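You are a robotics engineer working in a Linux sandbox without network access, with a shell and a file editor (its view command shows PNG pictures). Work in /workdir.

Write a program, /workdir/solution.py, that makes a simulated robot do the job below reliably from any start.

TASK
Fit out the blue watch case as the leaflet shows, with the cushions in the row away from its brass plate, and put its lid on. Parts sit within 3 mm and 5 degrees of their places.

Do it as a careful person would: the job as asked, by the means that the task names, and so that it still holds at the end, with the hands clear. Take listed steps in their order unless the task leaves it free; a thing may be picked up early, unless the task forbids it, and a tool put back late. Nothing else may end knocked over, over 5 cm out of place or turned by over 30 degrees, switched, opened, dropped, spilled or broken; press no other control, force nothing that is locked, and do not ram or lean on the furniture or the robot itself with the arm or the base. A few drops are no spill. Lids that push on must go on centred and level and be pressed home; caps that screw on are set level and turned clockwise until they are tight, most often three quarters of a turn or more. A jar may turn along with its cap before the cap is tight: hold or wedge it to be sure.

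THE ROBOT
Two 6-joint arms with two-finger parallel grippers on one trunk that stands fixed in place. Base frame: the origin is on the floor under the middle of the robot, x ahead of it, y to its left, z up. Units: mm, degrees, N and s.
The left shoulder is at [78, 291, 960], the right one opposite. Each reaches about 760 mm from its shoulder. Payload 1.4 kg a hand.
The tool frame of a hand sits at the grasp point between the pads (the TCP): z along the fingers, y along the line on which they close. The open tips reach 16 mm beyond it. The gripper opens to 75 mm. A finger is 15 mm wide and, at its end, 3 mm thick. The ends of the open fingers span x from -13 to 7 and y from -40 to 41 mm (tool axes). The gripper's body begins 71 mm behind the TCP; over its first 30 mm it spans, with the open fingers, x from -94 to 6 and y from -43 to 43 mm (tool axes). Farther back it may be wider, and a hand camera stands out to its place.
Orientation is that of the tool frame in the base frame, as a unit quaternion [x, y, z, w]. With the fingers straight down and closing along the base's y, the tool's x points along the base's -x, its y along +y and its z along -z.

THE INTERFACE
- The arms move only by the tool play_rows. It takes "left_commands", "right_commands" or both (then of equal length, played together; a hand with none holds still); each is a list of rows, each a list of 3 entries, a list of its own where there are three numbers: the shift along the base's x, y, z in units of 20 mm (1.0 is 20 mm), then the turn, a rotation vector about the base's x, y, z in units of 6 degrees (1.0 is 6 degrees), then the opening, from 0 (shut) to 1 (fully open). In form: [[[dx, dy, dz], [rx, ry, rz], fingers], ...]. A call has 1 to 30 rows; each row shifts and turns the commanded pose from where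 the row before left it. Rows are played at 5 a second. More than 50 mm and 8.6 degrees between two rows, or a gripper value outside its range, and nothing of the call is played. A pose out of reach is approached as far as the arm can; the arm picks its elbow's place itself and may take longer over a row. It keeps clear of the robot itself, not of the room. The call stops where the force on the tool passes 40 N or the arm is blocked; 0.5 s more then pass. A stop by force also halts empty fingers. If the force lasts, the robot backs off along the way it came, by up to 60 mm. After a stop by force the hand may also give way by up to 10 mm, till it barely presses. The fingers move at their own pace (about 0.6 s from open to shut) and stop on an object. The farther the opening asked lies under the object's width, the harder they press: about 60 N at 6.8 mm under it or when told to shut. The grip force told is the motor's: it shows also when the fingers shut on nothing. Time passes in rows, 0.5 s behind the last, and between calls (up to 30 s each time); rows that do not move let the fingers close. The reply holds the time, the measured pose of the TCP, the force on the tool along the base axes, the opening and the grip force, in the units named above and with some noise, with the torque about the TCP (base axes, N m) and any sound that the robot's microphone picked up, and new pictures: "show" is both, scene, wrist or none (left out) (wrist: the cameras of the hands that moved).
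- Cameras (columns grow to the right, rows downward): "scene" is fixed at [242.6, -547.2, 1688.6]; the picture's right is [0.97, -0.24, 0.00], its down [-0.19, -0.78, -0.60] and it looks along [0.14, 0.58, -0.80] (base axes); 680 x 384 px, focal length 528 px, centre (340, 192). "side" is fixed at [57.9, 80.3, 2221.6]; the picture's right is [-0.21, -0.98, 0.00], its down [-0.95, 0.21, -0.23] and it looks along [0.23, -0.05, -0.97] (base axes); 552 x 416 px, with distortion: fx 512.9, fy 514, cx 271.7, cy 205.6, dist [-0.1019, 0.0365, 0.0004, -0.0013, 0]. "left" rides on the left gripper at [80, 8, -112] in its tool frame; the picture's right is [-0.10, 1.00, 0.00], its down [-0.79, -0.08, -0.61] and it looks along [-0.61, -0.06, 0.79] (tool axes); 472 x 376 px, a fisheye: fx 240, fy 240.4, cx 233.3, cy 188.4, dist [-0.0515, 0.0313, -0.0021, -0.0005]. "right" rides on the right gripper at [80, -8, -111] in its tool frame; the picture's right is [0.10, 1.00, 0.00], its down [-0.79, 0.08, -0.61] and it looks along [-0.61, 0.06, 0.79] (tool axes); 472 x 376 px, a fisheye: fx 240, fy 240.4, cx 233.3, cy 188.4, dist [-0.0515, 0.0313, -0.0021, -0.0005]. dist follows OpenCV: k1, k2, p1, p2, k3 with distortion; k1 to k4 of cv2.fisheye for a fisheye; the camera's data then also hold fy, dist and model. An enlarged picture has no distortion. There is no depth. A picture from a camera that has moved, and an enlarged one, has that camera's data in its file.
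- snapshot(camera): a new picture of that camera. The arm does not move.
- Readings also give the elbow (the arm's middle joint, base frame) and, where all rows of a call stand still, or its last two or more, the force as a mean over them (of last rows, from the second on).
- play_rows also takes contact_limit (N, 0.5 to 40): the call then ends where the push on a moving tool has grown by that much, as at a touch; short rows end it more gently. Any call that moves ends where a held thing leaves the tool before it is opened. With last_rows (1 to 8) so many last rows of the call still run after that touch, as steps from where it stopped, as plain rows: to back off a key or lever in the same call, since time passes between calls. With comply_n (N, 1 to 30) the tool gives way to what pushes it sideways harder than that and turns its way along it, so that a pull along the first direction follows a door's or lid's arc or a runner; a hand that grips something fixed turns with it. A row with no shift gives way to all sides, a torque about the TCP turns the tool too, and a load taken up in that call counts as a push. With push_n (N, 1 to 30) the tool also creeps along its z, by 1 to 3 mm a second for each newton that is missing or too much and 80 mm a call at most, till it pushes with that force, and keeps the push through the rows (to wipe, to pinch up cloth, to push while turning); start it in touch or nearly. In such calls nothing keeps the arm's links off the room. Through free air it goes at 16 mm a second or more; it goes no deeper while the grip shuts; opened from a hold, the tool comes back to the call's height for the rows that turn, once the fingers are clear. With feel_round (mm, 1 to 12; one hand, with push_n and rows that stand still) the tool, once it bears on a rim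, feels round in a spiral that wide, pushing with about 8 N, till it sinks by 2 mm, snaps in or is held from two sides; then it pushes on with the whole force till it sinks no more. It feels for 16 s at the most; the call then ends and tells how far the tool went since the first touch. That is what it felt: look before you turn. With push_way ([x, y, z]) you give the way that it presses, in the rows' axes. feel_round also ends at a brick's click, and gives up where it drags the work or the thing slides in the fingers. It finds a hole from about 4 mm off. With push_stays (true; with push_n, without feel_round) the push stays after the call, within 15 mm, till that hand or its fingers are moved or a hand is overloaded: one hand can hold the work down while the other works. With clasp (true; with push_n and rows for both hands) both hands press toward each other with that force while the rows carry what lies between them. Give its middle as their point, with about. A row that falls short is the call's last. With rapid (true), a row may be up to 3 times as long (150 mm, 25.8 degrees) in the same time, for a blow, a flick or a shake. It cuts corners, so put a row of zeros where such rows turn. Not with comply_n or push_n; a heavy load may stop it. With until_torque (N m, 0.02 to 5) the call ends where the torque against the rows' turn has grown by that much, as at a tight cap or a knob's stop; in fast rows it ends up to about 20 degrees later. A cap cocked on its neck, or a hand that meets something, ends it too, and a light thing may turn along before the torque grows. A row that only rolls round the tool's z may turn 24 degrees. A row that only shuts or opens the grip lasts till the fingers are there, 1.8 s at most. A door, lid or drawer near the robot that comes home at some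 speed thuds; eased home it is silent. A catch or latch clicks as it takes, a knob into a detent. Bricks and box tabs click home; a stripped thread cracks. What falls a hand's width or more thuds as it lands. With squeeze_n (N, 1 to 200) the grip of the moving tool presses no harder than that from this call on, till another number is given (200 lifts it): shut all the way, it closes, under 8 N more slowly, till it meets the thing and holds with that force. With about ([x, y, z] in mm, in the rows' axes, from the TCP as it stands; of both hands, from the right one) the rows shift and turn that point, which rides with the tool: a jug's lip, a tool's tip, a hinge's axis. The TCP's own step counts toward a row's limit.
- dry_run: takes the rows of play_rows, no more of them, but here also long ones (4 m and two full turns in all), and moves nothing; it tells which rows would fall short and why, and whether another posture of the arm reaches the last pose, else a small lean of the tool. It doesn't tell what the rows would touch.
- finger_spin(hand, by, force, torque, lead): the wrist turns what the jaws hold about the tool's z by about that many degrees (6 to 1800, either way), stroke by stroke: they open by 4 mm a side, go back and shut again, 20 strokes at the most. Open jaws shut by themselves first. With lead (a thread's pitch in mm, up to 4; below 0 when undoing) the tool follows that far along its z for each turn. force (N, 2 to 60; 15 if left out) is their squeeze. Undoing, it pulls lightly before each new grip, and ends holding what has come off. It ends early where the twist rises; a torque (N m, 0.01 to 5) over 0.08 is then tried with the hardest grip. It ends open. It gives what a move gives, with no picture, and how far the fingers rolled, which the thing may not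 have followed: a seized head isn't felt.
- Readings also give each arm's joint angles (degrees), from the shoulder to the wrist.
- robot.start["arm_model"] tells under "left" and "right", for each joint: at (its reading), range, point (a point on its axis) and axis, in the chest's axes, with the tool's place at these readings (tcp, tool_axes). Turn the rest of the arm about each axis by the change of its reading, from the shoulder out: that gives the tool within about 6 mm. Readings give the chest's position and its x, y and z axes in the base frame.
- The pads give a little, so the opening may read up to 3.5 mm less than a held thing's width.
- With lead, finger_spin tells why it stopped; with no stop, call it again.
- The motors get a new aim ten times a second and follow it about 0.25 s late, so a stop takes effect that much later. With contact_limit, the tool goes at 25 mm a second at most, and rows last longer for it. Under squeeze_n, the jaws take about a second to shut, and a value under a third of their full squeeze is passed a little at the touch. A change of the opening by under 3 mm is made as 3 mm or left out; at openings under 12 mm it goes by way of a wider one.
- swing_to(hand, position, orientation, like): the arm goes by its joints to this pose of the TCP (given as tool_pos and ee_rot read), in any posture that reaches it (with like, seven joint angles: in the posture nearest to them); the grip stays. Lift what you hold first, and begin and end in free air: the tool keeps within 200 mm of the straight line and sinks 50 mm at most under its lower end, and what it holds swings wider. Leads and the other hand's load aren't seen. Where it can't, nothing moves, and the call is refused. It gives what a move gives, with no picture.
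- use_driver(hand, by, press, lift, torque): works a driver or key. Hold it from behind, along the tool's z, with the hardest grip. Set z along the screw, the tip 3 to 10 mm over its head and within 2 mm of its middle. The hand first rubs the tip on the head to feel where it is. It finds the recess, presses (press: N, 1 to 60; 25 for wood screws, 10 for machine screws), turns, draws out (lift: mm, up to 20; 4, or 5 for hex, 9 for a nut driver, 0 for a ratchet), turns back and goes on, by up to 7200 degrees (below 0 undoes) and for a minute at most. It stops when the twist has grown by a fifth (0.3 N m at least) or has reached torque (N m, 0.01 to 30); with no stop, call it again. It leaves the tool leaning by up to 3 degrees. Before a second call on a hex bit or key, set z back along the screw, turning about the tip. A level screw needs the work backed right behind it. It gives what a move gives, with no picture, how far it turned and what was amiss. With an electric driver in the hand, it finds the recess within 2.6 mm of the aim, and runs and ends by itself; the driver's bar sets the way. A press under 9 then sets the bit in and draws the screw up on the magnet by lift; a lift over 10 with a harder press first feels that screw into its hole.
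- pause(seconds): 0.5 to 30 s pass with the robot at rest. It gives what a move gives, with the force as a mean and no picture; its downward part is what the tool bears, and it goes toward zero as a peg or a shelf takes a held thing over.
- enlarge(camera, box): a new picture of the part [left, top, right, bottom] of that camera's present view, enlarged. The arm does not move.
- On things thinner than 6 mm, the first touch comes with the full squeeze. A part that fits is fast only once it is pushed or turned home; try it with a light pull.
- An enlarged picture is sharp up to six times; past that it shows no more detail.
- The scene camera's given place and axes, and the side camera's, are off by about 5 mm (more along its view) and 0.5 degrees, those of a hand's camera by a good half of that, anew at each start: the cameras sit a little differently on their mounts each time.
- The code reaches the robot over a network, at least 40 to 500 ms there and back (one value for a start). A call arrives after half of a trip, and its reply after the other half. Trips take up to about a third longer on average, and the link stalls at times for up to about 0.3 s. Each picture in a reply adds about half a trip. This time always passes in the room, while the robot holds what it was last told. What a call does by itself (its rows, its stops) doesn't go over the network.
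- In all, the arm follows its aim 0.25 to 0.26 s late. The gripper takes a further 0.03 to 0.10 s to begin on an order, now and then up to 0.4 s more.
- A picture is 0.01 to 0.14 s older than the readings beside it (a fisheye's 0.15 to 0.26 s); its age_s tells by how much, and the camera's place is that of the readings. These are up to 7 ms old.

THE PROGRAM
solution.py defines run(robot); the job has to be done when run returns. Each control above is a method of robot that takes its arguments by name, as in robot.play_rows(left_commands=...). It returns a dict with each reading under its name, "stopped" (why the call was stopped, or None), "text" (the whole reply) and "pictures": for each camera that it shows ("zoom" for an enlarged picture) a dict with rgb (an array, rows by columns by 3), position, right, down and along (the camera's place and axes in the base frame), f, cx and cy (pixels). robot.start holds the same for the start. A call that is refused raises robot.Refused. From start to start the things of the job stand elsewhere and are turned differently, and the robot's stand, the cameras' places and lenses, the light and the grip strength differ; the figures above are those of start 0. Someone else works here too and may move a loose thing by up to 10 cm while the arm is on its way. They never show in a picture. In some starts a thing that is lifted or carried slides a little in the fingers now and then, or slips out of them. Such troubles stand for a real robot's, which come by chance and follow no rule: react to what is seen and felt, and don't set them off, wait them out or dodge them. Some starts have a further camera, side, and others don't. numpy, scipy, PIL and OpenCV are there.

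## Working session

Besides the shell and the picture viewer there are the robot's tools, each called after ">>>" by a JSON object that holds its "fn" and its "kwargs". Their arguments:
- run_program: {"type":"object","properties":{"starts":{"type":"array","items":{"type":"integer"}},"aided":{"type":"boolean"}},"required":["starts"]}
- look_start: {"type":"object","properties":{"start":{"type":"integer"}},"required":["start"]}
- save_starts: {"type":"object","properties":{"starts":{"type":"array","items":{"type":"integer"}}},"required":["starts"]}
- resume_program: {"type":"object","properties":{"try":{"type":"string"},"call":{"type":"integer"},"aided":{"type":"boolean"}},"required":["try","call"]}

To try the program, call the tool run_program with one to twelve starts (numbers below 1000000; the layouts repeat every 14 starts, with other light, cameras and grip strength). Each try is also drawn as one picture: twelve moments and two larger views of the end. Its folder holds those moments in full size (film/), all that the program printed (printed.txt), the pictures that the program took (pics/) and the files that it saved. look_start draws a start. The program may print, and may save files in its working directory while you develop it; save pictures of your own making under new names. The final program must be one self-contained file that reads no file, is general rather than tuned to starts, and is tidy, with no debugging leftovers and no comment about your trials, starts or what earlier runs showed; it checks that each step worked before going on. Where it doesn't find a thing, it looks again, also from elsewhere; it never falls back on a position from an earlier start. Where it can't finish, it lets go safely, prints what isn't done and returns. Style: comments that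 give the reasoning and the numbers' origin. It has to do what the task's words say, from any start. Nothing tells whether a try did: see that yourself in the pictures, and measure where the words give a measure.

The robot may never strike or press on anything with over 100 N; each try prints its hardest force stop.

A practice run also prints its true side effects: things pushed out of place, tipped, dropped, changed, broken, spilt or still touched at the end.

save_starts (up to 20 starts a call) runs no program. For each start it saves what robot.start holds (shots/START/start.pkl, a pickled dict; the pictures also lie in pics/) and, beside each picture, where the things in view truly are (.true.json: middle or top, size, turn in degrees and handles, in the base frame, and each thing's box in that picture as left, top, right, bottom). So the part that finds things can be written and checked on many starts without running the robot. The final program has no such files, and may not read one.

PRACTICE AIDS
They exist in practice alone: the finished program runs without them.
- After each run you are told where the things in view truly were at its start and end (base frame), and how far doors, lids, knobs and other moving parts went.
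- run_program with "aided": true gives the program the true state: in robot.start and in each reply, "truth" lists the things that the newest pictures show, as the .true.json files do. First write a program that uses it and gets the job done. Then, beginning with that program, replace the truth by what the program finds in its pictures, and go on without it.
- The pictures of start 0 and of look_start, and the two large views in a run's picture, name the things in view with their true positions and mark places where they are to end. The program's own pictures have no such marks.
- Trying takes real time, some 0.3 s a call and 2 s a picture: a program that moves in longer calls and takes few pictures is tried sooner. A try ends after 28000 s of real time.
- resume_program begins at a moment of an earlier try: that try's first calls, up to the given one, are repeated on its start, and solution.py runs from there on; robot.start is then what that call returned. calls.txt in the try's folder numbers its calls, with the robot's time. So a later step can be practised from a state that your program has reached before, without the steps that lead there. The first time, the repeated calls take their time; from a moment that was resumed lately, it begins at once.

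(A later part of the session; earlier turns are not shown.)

View /workdir/v/a.png

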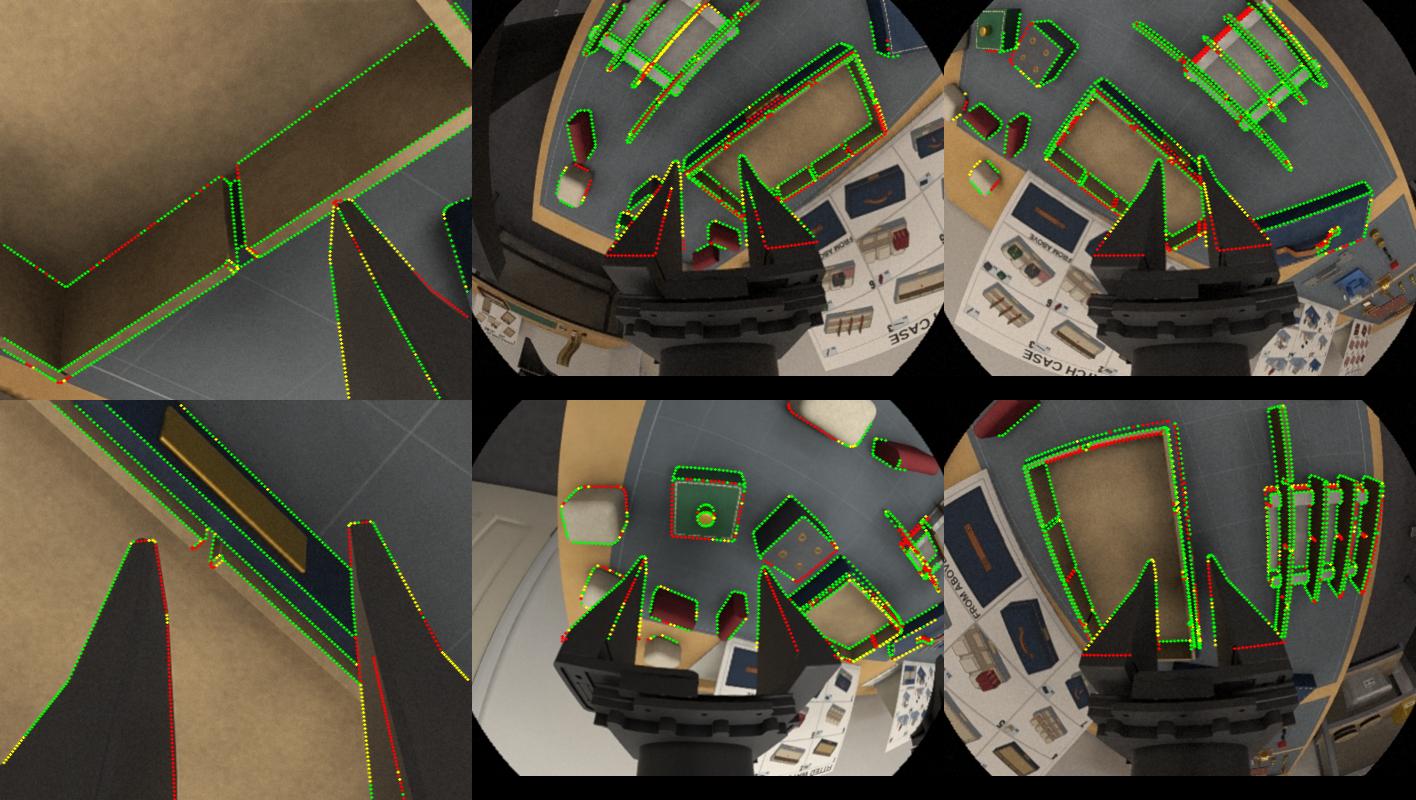

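```bash
cd /workdir && ls && wc -l src/*.py *.py
```

```text
ba.py
ba4.pkl
ba4b.pkl
base0.py
dv.py
pics
runs
shots
solution.py
src
start0
t0.py
t1.py
t2.py
t3.py
t4.py
t5.py
t6.py
ut.py
v
views4.pkl
   58 src/geo.py
   39 src/kin.py
  168 src/shapes.py
  207 src/vis.py
   62 ba.py
   41 base0.py
   26 dv.py
   88 solution.py
   11 t0.py
   22 t1.py
    8 t2.py
   12 t3.py
   20 t4.py
   20 t5.py
   24 t6.py
   18 ut.py
  824 total
```

```bash
cd /workdir && cat src/geo.py src/shapes.py src/vis.py src/kin.py
```

```text
import numpy as np
import cv2
from scipy.ndimage import gaussian_filter1d
from scipy.spatial import ConvexHull
from scipy.spatial.transform import Rotation

# ----------------------------------------------------------------------------------------------
# Poses: 4 x 4 matrices in the base frame, mm and degrees
# ----------------------------------------------------------------------------------------------


def rot(vector):
    return Rotation.from_rotvec(vector, degrees=True).as_matrix()


def rotvec(matrix):
    return Rotation.from_matrix(matrix[:3, :3]).as_rotvec(degrees=True)


def pose(place=(0, 0, 0), axes=None, yaw=0.0):
    T = np.eye(4)
    T[:3, :3] = rot([0, 0, yaw]) if axes is None else axes
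    T[:3, 3] = place
    return T


def inv(T):
    return pose(-T[:3, :3].T @ T[:3, 3], T[:3, :3].T)


def apply(T, points):
    return np.asarray(points, float) @ T[:3, :3].T + T[:3, 3]


def nudged(T, twist):
    """T shifted by twist[:3] and turned by twist[3:] about its own origin, in the base axes."""
    return pose(T[:3, 3] + twist[:3], rot(twist[3:]) @ T[:3, :3])


def twist_to(A, B):
    """The twist for which nudged(A, twist) is B."""
    return np.r_[B[:3, 3] - A[:3, 3], rotvec(B[:3, :3] @ A[:3, :3].T)]


def yaw_of(T):
    return np.degrees(np.arctan2(T[1, 0], T[0, 0]))


def wrap(angle, period=360.0):
    return (angle + period / 2) % period - period / 2


def unit(v):
    return v / (np.linalg.norm(v, axis=-1, keepdims=True) + 1e-12)


def norm(v):
    return float(np.linalg.norm(v))
from geo import *
# ----------------------------------------------------------------------------------------------
# Shapes: each thing is a few convex solids, measured in enlarged pictures from the hand cameras
# ----------------------------------------------------------------------------------------------

TABLE_Z = 740.0

# Colours of faces that look up, under the light in which the cutting mat has the first of them.
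COLOURS = {'mat': (95, 103, 108), 'wood': (205, 160, 100), 'paper': (185, 178, 170), 'tan': (170, 140, 98),
           'blue': (50, 65, 95), 'brown': (140, 95, 58), 'steel': (200, 195, 188), 'red': (125, 40, 45),
           'grey': (75, 77, 82), 'green': (55, 105, 70), 'cream': (205, 195, 175), 'black': (70, 68, 66),
           'brass': (200, 160, 60), 'strap': (160, 95, 55)}
PAINTS = list(COLOURS)


class Solid:
    """The convex hull of some points: its faces for casting rays, its edges for matching."""

    def __init__(self, points, paint, matched=True):
        self.points = np.asarray(points, float)
        self.paint = PAINTS.index(paint)
        hull = ConvexHull(self.points)
        self.planes = hull.equations[np.unique(hull.equations.round(4), axis=0, return_index=True)[1]]
        self.centre = (self.points.min(0) + self.points.max(0)) / 2
        self.radius = np.linalg.norm(self.points - self.centre, axis=1).max()
        self.edges = []
        for a, (corners, neighbours) in enumerate(zip(hull.simplices, hull.neighbors)):
            for k, b in enumerate(neighbours):
                na, nb = hull.equations[a, :3], hull.equations[b, :3]
                if matched and a < b and na @ nb < 0.9999:
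                    self.edges.append(np.r_[self.points[np.delete(corners, k)].ravel(), na, nb])


class Shape:
    def __init__(self, solids):
        self.solids = solids
        self.points = np.vstack([s.points for s in solids])
        self.low, self.high = self.points.min(0), self.points.max(0)
        self.edges = np.array([e for s in solids for e in s.edges]).reshape(-1, 4, 3)


def corners(xs, ys, zs):
    return [(x, y, z) for x in xs for y in ys for z in zs]


def both(half):
    return -half, half


def prism(outline, ys):
    return [(x, y, z) for x, z in outline for y in ys]


def rounded(hx, hy, radius, zs, steps=3):
    angles = np.linspace(0, np.pi / 2, steps + 1)
    return [(sx * (hx - radius + radius * np.cos(a)), sy * (hy - radius + radius * np.sin(a)), z)
            for a in angles for sx in both(1) for sy in both(1) for z in zs]

P = dict(ix=118.4, iy=58.4, lin=3.6, ox=126.5, oy=66.5, sh=28., fl=8., top=36., slot=4.8, pitch=60.2, ch=1.0, oc=1.2, cr=3.0,
         plx=22., pl0=8., pl1=24., plt=1.0,
         dl=121., ds=61., dt=2., dh=28., nw=2.4, nd=14., nc=1.0,
         cx=22., cy=27.5, cz=42., crr=9., rx=9., ry=27.5, rz=41., px=27.5, pz=40., kx=27.5, kz=30., kr=6., kt=43., ey=13.,
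         lx=126.5, ly=66.5, lz=28., lr=3., hw=8., h1=43., h2=28., hz2=22., hz=27., ht=3., h0=60.,
         hx=50., hy=60., hb=4., hh=18., hbw=12., hs=2.5, hp=32., hxo=44.)


def case_shape(P=P):
    g = type('G', (), P)
    solids = [Solid(corners(both(g.ix + g.lin), both(g.iy + g.lin), (1, g.fl)), 'tan'),
              Solid(corners(both(g.plx), (-g.oy - g.plt, -g.oy), (g.pl0, g.pl1)), 'brass', False)]
    shell = np.array(rounded(g.ox, g.oy, g.cr, (0, g.sh)))
    for axis, inner, other, slots in ((1, g.iy, g.ix, (-g.pitch, 0, g.pitch)), (0, g.ix, g.iy, (0,))):
        order = [0, 1, 2] if axis else [1, 0, 2]
        for side in both(1):
            wall = shell[shell[:, axis] * side > 0]
            back = wall.copy()
            back[:, axis] = side * (inner + g.lin)
            solids.append(Solid(np.vstack([wall, back]), 'blue'))
            stops = (-other - g.lin,) + slots + (other + g.lin,)
            for a, b in zip(stops, stops[1:]):
                a, ca = (a + g.slot / 2, g.ch) if a in slots else (a, 0)
                b, cb = (b - g.slot / 2, g.ch) if b in slots else (b, 0)
                piece = (corners((a, b), (side * inner, side * (inner + g.lin)), (g.fl, g.top - g.oc))
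                         + corners((a + ca, b - cb), (side * inner, side * (inner + g.lin)), (g.top,)))
                solids.append(Solid(np.array(piece)[:, order], 'tan'))
    return Shape(solids)


def divider_shape(long, P=P):
    g = type('G', (), P)
    half, notches = (g.dl, (-g.pitch, 0, g.pitch)) if long else (g.ds, (0,))
    whole, cut = ((0, g.dh - g.nd), g.dh) if long else ((g.nd, g.dh), 0)
    solids = [Solid(corners(both(half), both(g.dt), whole), 'brown')]
    stops = (-half,) + notches + (half,)
    for a, b in zip(stops, stops[1:]):
        a, b = a + g.nw * (a in notches), b - g.nw * (b in notches)
        solids.append(Solid(corners((a, b), both(g.dt), (g.dh - g.nd if long else g.nd, cut)), 'brown'))
    return Shape(solids)


def cushion_shape(P=P):
    g = type('G', (), P)
    points = []
    for a in np.linspace(0, np.pi / 2, 4):
        inset, rise = g.crr * (1 - np.cos(a)), g.crr * (1 - np.sin(a))
        points += rounded(g.cx - inset, g.cy - inset, g.crr - inset, (rise, g.cz - rise))
    return Shape([Solid(np.unique(np.round(points, 6), axis=0), 'cream')])


def roll_shape(P=P):
    g = type('G', (), P)
    crown = [(g.rx * np.cos(a), g.rz - g.rx + g.rx * np.sin(a)) for a in np.linspace(0, np.pi, 11)]
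    return Shape([Solid(prism(crown + [(-g.rx, 0), (g.rx, 0)], both(g.ry)), 'red')])


def stud(x, y, radius, zs):
    return Solid([(x + radius * np.cos(a), y + radius * np.sin(a), z)
                  for a in np.arange(12) * np.pi / 6 for z in zs], 'brass')


def pad_shape(P=P):
    g = type('G', (), P)
    return Shape([Solid(corners(both(g.px), both(g.px), (0, g.pz)), 'grey')]
                 + [stud(x, y, 3.3, (g.pz - 1, g.pz + 0.2)) for x in both(g.ey) for y in both(g.ey)])


def coffer_shape(P=P):
    g = type('G', (), P)
    return Shape([Solid(corners(both(g.kx), both(g.kx), (0, g.kz)), 'green'), stud(0, 0, g.kr, (g.kz, g.kt))])


def lid_shape(P=P):
    g = type('G', (), P)
    solids = [Solid(rounded(g.lx, g.ly, g.lr, (0, g.lz)), 'blue')]
    arch = [(g.h0, g.ht), (g.h1, g.ht), (g.h2, g.hz2), (0, g.hz)]
    for side in both(1):
        for (xa, za), (xb, zb) in zip(arch, arch[1:]):
            outline = [(side * x, g.lz + z - d) for x, z in ((xa, za), (xb, zb)) for d in (0, g.ht)]
            solids.append(Solid(prism(outline, both(g.hw)), 'strap'))
    return Shape(solids)


def holder_shape(P=P):
    g = type('G', (), P)
    solids = [Solid(corners(both(g.hx), both(g.hy), (0, g.hb)), 'steel')]
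    stops = [-g.hy - g.hs] + [g.hp * k for k in (-1.5, -0.5, 0.5, 1.5)] + [g.hy + g.hs]
    for x in both(g.hxo):
        for a, b in zip(stops, stops[1:]):
            solids.append(Solid(corners((x - g.hbw / 2, x + g.hbw / 2), (a + g.hs, b - g.hs), (g.hb, g.hh)), 'steel'))
    return Shape(solids)

P.update(f0=6.2, f1=-5., ft=2.5, f2=6.5, f3=-40., fz=-14., ft2=8.5, f4=7., f5=-90., ft3=24., ftip=16., yi1=1.5, yi2=4., yi0=0.)
P.update(ix=118., iy=58., lin=3.5, sh=29.1, fl=6.1, top=36., slot=5., pitch=60., ch=1., oc=1., dl=120.7, ds=60.7, nw=2.5, cy=27., crr=8.2, rx=8.7, pz=39.7, px=27.4, kz=29.6, kr=6.4, kt=42., ey=12.,
         lz=28.5, h1=44., h2=29., ht=4., h0=61., hb=5., hs=3., hxo=42.)


def finger_shape(side, P=P):
    """One finger in the tool's axes, with its pad at y = 0."""
    g = type('G', (), P)
    tip = corners((g.f0, g.f1), (side * g.yi0, side * g.ft), (g.ftip,))
    knee = corners((g.f2, g.f3), (side * g.yi1, side * g.ft2), (g.fz,))
    root = corners((g.f4, g.f5), (side * g.yi2, side * g.ft3), (-58,))
    return Shape([Solid(tip + knee, 'black'), Solid(knee + root, 'black')])


def palm_shape():
    return Shape([Solid(corners((-94, 8), both(55), (-101, -56)), 'black', False),
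                  Solid(corners((-80, -8), both(36), (-260, -101)), 'black', False)])
from shapes import *
# ----------------------------------------------------------------------------------------------
# Seeing: the edges of the shapes are matched to colour steps in the pictures
# ----------------------------------------------------------------------------------------------

# Colours are compared as logarithms, so that exposure and colour cast drop out of a step. Hue
# counts for more than brightness, which shadows change.
TO_FEATURES = np.array([[1 / 3, 1 / 3, 1 / 3], [1.2, 0, -1.2], [-1.0, 2.0, -1.0]]).T
DARK = 12.0     # added before the logarithm: the grain would swamp the hue of dark pixels


def features(rgb):
    return np.log(np.asarray(rgb, np.float32) + DARK) @ TO_FEATURES.astype(np.float32)


def expected_colour(paint, normals):
    """The light comes from above: upright faces are less than half as bright as level ones."""
    shade = 0.45 + 0.55 * np.clip(normals[:, 2], -0.3, 1)
    return features(np.array(list(COLOURS.values()))[paint] * shade[:, None])


class Picture:
    def __init__(self, data):
        self.rgb = np.asarray(data['rgb'], np.float32)
        self.height, self.width = self.rgb.shape[:2]
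        self.focal = np.array([data['f'], data.get('fy', data['f'])])
        self.middle = np.array([data['cx'], data['cy']]) - PIXEL
        self.fisheye = data['dist'] if data.get('model') == 'fisheye' else None
        axes = np.array([data['right'], data['down'], data['along']]).T
        self.told = pose(data['position'], Rotation.from_matrix(axes).as_matrix())
        self.features = features(self.rgb)

    def pixels(self, camera, points):
        """Where points of the base frame show, and whether they are in the picture at all."""
        local = apply(inv(camera), points)
        off = np.hypot(local[:, 0], local[:, 1]) + 1e-9
        angle = np.arctan2(off, local[:, 2])
        if self.fisheye is None:
            radius, valid = np.tan(np.minimum(angle, 1.5)), angle < 1.4
        else:
            radius = angle * np.polyval(np.r_[self.fisheye[::-1], 1], angle ** 2)
            valid = angle < 1.0     # the lens's image circle ends at about 60 degrees
        uv = self.middle + self.focal * local[:, :2] * (radius / off)[:, None]
        return uv, valid & (uv > 3).all(1) & (uv < [self.width - 4, self.height - 4]).all(1)

    def rays(self, camera, uv):
        xy = (uv - self.middle) / self.focal
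        radius = np.linalg.norm(xy, axis=1) + 1e-9
        angle = np.arctan(radius)
        if self.fisheye is not None:
            angle = radius
            for _ in range(6):
                angle = radius / np.polyval(np.r_[self.fisheye[::-1], 1], angle ** 2)
        return np.c_[xy * (np.sin(angle) / radius)[:, None], np.cos(angle)] @ camera[:3, :3].T

PIXEL = 0.5

def sample(image, uv):
    uv = np.asarray(uv, np.float32)
    return cv2.remap(image, uv[..., 0], uv[..., 1], cv2.INTER_LINEAR, borderMode=cv2.BORDER_REPLICATE)


class Body:
    """A shape at a pose. The columns of freedom are twists of one standard deviation each."""

    def __init__(self, shape, T, freedom=None, rides=False):
        self.shape, self.T, self.rides = shape, T, rides
        self.freedom = np.zeros((6, 0)) if freedom is None else freedom


def cast(eye, rays, bodies):
    """What each ray meets first: depth, body (-1 for none), paint and the face's normal."""
    depth, owner = np.full(len(rays), 1e5), np.full(len(rays), -1)
    paint, normal = np.zeros(len(rays), int), np.tile([0.0, 0, 1], (len(rays), 1))
    floor = np.where(rays[:, 2] < -1e-3, (TABLE_Z + 0.79 - eye[2]) / np.minimum(rays[:, 2], -1e-3), 1e5)
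    depth = np.where(floor > 0, floor, depth)
    for index, body in enumerate(bodies):
        origin, ways = apply(inv(body.T), eye), rays @ body.T[:3, :3]
        for solid in body.shape.solids:
            to = solid.centre - origin
            reach = to @ to - solid.radius ** 2
            near = np.flatnonzero(ways @ to > (np.sqrt(reach) if reach > 0 else -np.inf))
            if not len(near):
                continue
            rate = ways[near] @ solid.planes[:, :3].T
            t = -(solid.planes[:, :3] @ origin + solid.planes[:, 3]) / np.where(abs(rate) < 1e-9, 1e-9, rate)
            entries = np.where(rate <= -1e-9, t, -np.inf)
            enter, leave = entries.max(1), np.where(rate > -1e-9, t, np.inf).min(1)
            hit = (enter < leave) & (enter > 0) & (enter < depth[near])
            found = near[hit]
            depth[found], owner[found], paint[found] = enter[hit], index, solid.paint
            normal[found] = solid.planes[entries[hit].argmax(1), :3] @ body.T[:3, :3].T
    return depth, owner, paint, normal


def edge_points(picture, camera, body, spacing):
    """Points every few pixels on the edges of a body that could show: outlines and sharp creases."""
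    edges = body.shape.edges
    eye = apply(inv(body.T), camera[:3, 3])
    facing = np.einsum('ekj,ej->ek', edges[:, 2:], eye - edges[:, 0]) > 0
    sharp = (edges[:, 2] * edges[:, 3]).sum(1) < 0.75
    chosen = np.flatnonzero(facing.any(1) & (sharp | ~facing.all(1)))
    a, b = edges[chosen, 0], edges[chosen, 1]
    seen_length = np.arccos(np.clip((unit(a - eye) * unit(b - eye)).sum(1), -1, 1)) * picture.focal[0]
    count = np.where(seen_length > 2.5, np.ceil(seen_length / spacing), 0).astype(int)
    which = np.repeat(np.arange(len(a)), count)
    share = (np.arange(len(which)) - np.repeat(np.cumsum(count) - count, count) + 0.5) / count[which]
    return a[which] + share[:, None] * (b - a)[which], unit(b - a)[which], chosen[which]


class Lines:
    """Short search lines across the visible edges, with how well each spot on them fits its edge."""

    def __init__(self, picture, camera, bodies, matched, reach, spacing=6.0):
        parts = [edge_points(picture, camera, bodies[i], spacing) for i in matched]
        owner = np.concatenate([np.full(len(p[0]), i) for i, p in zip(matched, parts)])
        X = np.vstack([apply(bodies[i].T, p[0]) for i, p in zip(matched, parts)])
        way = np.vstack([p[1] @ bodies[i].T[:3, :3].T for i, p in zip(matched, parts)])
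        edge = np.concatenate([p[2] for p in parts])
        foot = abs(X[:, 2] - TABLE_Z) < 0.05
        X[foot, 2] += 0.8       # standing things sink this far into the mat
        uv, inside = picture.pixels(camera, X)
        owner, X, way, uv, edge = owner[inside], X[inside], way[inside], uv[inside], edge[inside]
        slope = np.stack([picture.pixels(camera, X + 0.05 * e)[0] - uv for e in np.eye(3)], 2) / 0.05
        along = unit(np.einsum('nij,nj->ni', slope, way))
        across = along[:, ::-1] * [1, -1]

        # Five rays for each point: is it hidden, what lies on its two sides, is another edge close by?
        eye, offsets = camera[:3, 3], np.array([-2.4, -0.4, 0, 0.4, 2.4])
        spots = uv[:, None] + offsets[:, None] * across[:, None]
        depth, met, paint, normal = cast(eye, picture.rays(camera, spots.reshape(-1, 2)), bodies)
        colour = expected_colour(paint, normal).reshape(-1, 5, 3)
        depth, met = depth.reshape(-1, 5), met.reshape(-1, 5)
        own = np.linalg.norm(colour[:, 3] - colour[:, 1], axis=1)
        other = np.linalg.norm(colour[:, 0] - colour[:, 1], axis=1) + np.linalg.norm(colour[:, 4] - colour[:, 3], axis=1)
        keep = ((depth[:, 2] > np.linalg.norm(X - eye, axis=1) - 0.4) & (met[:, [1, 3]] == owner[:, None]).any(1)
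                & ((own > 0.12) | (met[:, [1, 3]] < 0).any(1)))
        self.owner, self.X, self.uv, self.across, self.edge = owner[keep], X[keep], uv[keep], across[keep], edge[keep]
        self.gradient = np.einsum('ni,nij->nj', across, slope)[keep]
        self.clean = 1 / (1 + (2.0 * other / (own + 0.1))[keep] ** 2)
        self.reach = reach = int(reach) + 2
        self.score = self.place = np.zeros((0, 2 * reach + 1))
        if not keep.any():
            return
        colour, bare, along = colour[keep][:, [0, 4]], met[keep][:, [0, 4]] < 0, along[keep]

        steps = np.arange(-reach - 3, reach + 4.0)
        spots = self.uv[:, None] + steps[:, None] * self.across[:, None]
        rgb = np.mean([sample(picture.rgb, spots + k * along[:, None]) for k in (-1.6, -0.8, 0, 0.8, 1.6)], 0)
        step = gaussian_filter1d(features(rgb), 1.0, axis=1, order=1)[:, 3:-3] * 3.3
        size = np.linalg.norm(step, axis=2)
        self.score = np.zeros(size.shape)
        for ground in ('mat', 'wood', 'paper'):     # what no shape covers is one of these
            sides = np.where(bare[..., None], features(COLOURS[ground]), colour)
            wanted = sides[:, 1] - sides[:, 0]
            strength = np.linalg.norm(wanted, axis=1)[:, None]
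            agree = np.clip(np.einsum('ndc,nc->nd', step, unit(wanted)) / (size + 0.02), 0, 1)
            full = np.clip(0.5 * strength, 0.12, 0.4)
            self.score = np.maximum(self.score, agree ** 2 * np.minimum(size / full, 1) * (strength > 0.1))
        # The place of a step is taken from the plain pixel values, in which the blur is symmetric.
        plain = np.linalg.norm(gaussian_filter1d(rgb, 0.8, axis=1, order=1), axis=2)
        left, mid, right = plain[:, 2:-4], plain[:, 3:-3], plain[:, 4:-2]
        self.peak = (mid > left) & (mid >= right)
        self.place = steps[3:-3] + np.clip(0.5 * (left - right) / np.minimum(left - 2 * mid + right, -1e-6), -0.5, 0.5)

    def jacobian(self, T):
        """Pixels across each edge for a twist of its points about the origin of T."""
        return np.c_[self.gradient, np.cross(self.X - T[:3, 3], self.gradient) * np.pi / 180]

    def nearest(self, shift, spread):
        """For each line the best step near the given shift: its place and its worth."""
        worth = self.peak * self.score * np.exp(-0.5 * ((self.place - shift[:, None]) / spread) ** 2)
        best, rows = worth.argmax(1), np.arange(len(worth))
        return self.place[rows, best], self.score[rows, best] * (worth[rows, best] > 0.02)


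def search(lines, J, rows, rng, rounds=7, tries=1500):
    """The parameters (unit prior) that put most edges on fitting steps, by sampling ever more narrowly."""
    score, J = lines.score[rows], J[rows]
    if len(J) > 350:
        some = rng.choice(len(J), 350, replace=False)
        score, J = score[some], J[some]
    mean, cover = np.zeros(J.shape[1]), np.eye(J.shape[1]) * 1.5
    best, flat = mean, np.arange(len(J)) * score.shape[1]
    for _ in range(rounds):
        width = np.sqrt(np.mean(np.einsum('ni,ij,nj->n', J, cover, J)))
        soft = gaussian_filter1d(score, np.clip(0.2 * width, 0.6, 3.0), axis=1, mode='constant')
        soft[:, [0, -1]] = 0
        soft /= max(np.percentile(soft.max(1), 80), 1e-3)
        trial = np.vstack([best, rng.multivariate_normal(mean, cover, tries)])
        index = np.clip(np.rint(trial @ J.T).astype(int) + lines.reach, 0, score.shape[1] - 1)
        merit = soft.ravel()[index + flat].mean(1) - 0.004 * (trial ** 2).sum(1)
        elite = trial[np.argsort(-merit)[:25]]
        best, mean = elite[0], elite[:12].mean(0)
        cover = 1.3 * np.cov(elite.T).reshape(cover.shape) + 0.03 * cover
    return best


def refine(lines, J, start, mean, spreads):
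    """Robust least squares from start; mean is where the unit prior lies."""
    x = start
    for spread in spreads:
        place, worth = lines.nearest(J @ x, spread)
        weight = worth * lines.clean / (1 + ((place - J @ x) / (0.5 * spread)) ** 2) / 0.7 ** 2
        information = J.T @ (J * weight[:, None]) + np.eye(len(x))
        x = np.linalg.solve(information, J.T @ (weight * place) + mean)
    return x, np.linalg.inv(information)
from geo import *
# ----------------------------------------------------------------------------------------------
# The arm's geometry (from robot.start["arm_model"], which is the same for both arms)
# ----------------------------------------------------------------------------------------------

HANDS = ('left', 'right')
PIVOT = {'left': np.array([60.0, 300.0, 960.0]), 'right': np.array([60.0, -300.0, 960.0])}
SHOULDER, UPPER_ARM, FOREARM, KNUCKLE = 20.0, 264.0, 252.25, 74.0
WRIST = np.array([-44.0, 0.0, -166.3])      # where the last two axes cross, in the tool's axes
UP = np.array([0.0, 0.0, 1.0])


def hand_axes(heading, lean):
    """Fingers down and leaning forward, toward heading, about the line on which they close."""
    return rot([0, 0, heading]) @ rot([0, -lean, 0]) @ np.diag([-1.0, 1.0, -1.0])


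def posture(hand, T):
    """Points and axes of the six joints for a tool pose, and how far it stays within the limits (mm)."""
    wrist = apply(T, WRIST)
    out = unit((wrist - PIVOT[hand]) * [1, 1, 0])
    side = np.cross(UP, out)
    z = T[:3, 2]
    link = unit(z - side * (z @ side))
    knuckle = wrist - KNUCKLE * link
    shoulder = PIVOT[hand] + SHOULDER * out
    span = norm(knuckle - shoulder)
    bend = np.arccos(np.clip((span ** 2 - UPPER_ARM ** 2 - FOREARM ** 2) / (2 * UPPER_ARM * FOREARM), -1, 1))
    lift = (np.arctan2((knuckle - shoulder) @ out, knuckle[2] - shoulder[2])
            - np.arctan2(FOREARM * np.sin(bend), UPPER_ARM + FOREARM * np.cos(bend)))
    elbow = shoulder + UPPER_ARM * (np.sin(lift) * out + np.cos(lift) * UP)
    swivel = np.cross(side, link)
    # The forearm is cranked by 13.8 degrees against the elbow's reading.
    elbow_angle = np.degrees(bend) + 13.8
    pitch = wrap(np.degrees(np.arctan2(link @ out, link[2]) - lift) - elbow_angle)
    roll = np.degrees(np.arctan2(np.cross(swivel, T[:3, 0]) @ z, swivel @ T[:3, 0]))
    margin = min(UPPER_ARM + FOREARM - span, 3 * (88 - abs(pitch)), 3 * (118 - abs(roll)), 3 * (165 - elbow_angle))
    points = np.array([PIVOT[hand], shoulder, elbow, knuckle, wrist, wrist])
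    return points, np.array([UP, side, side, side, swivel, z]), margin
```

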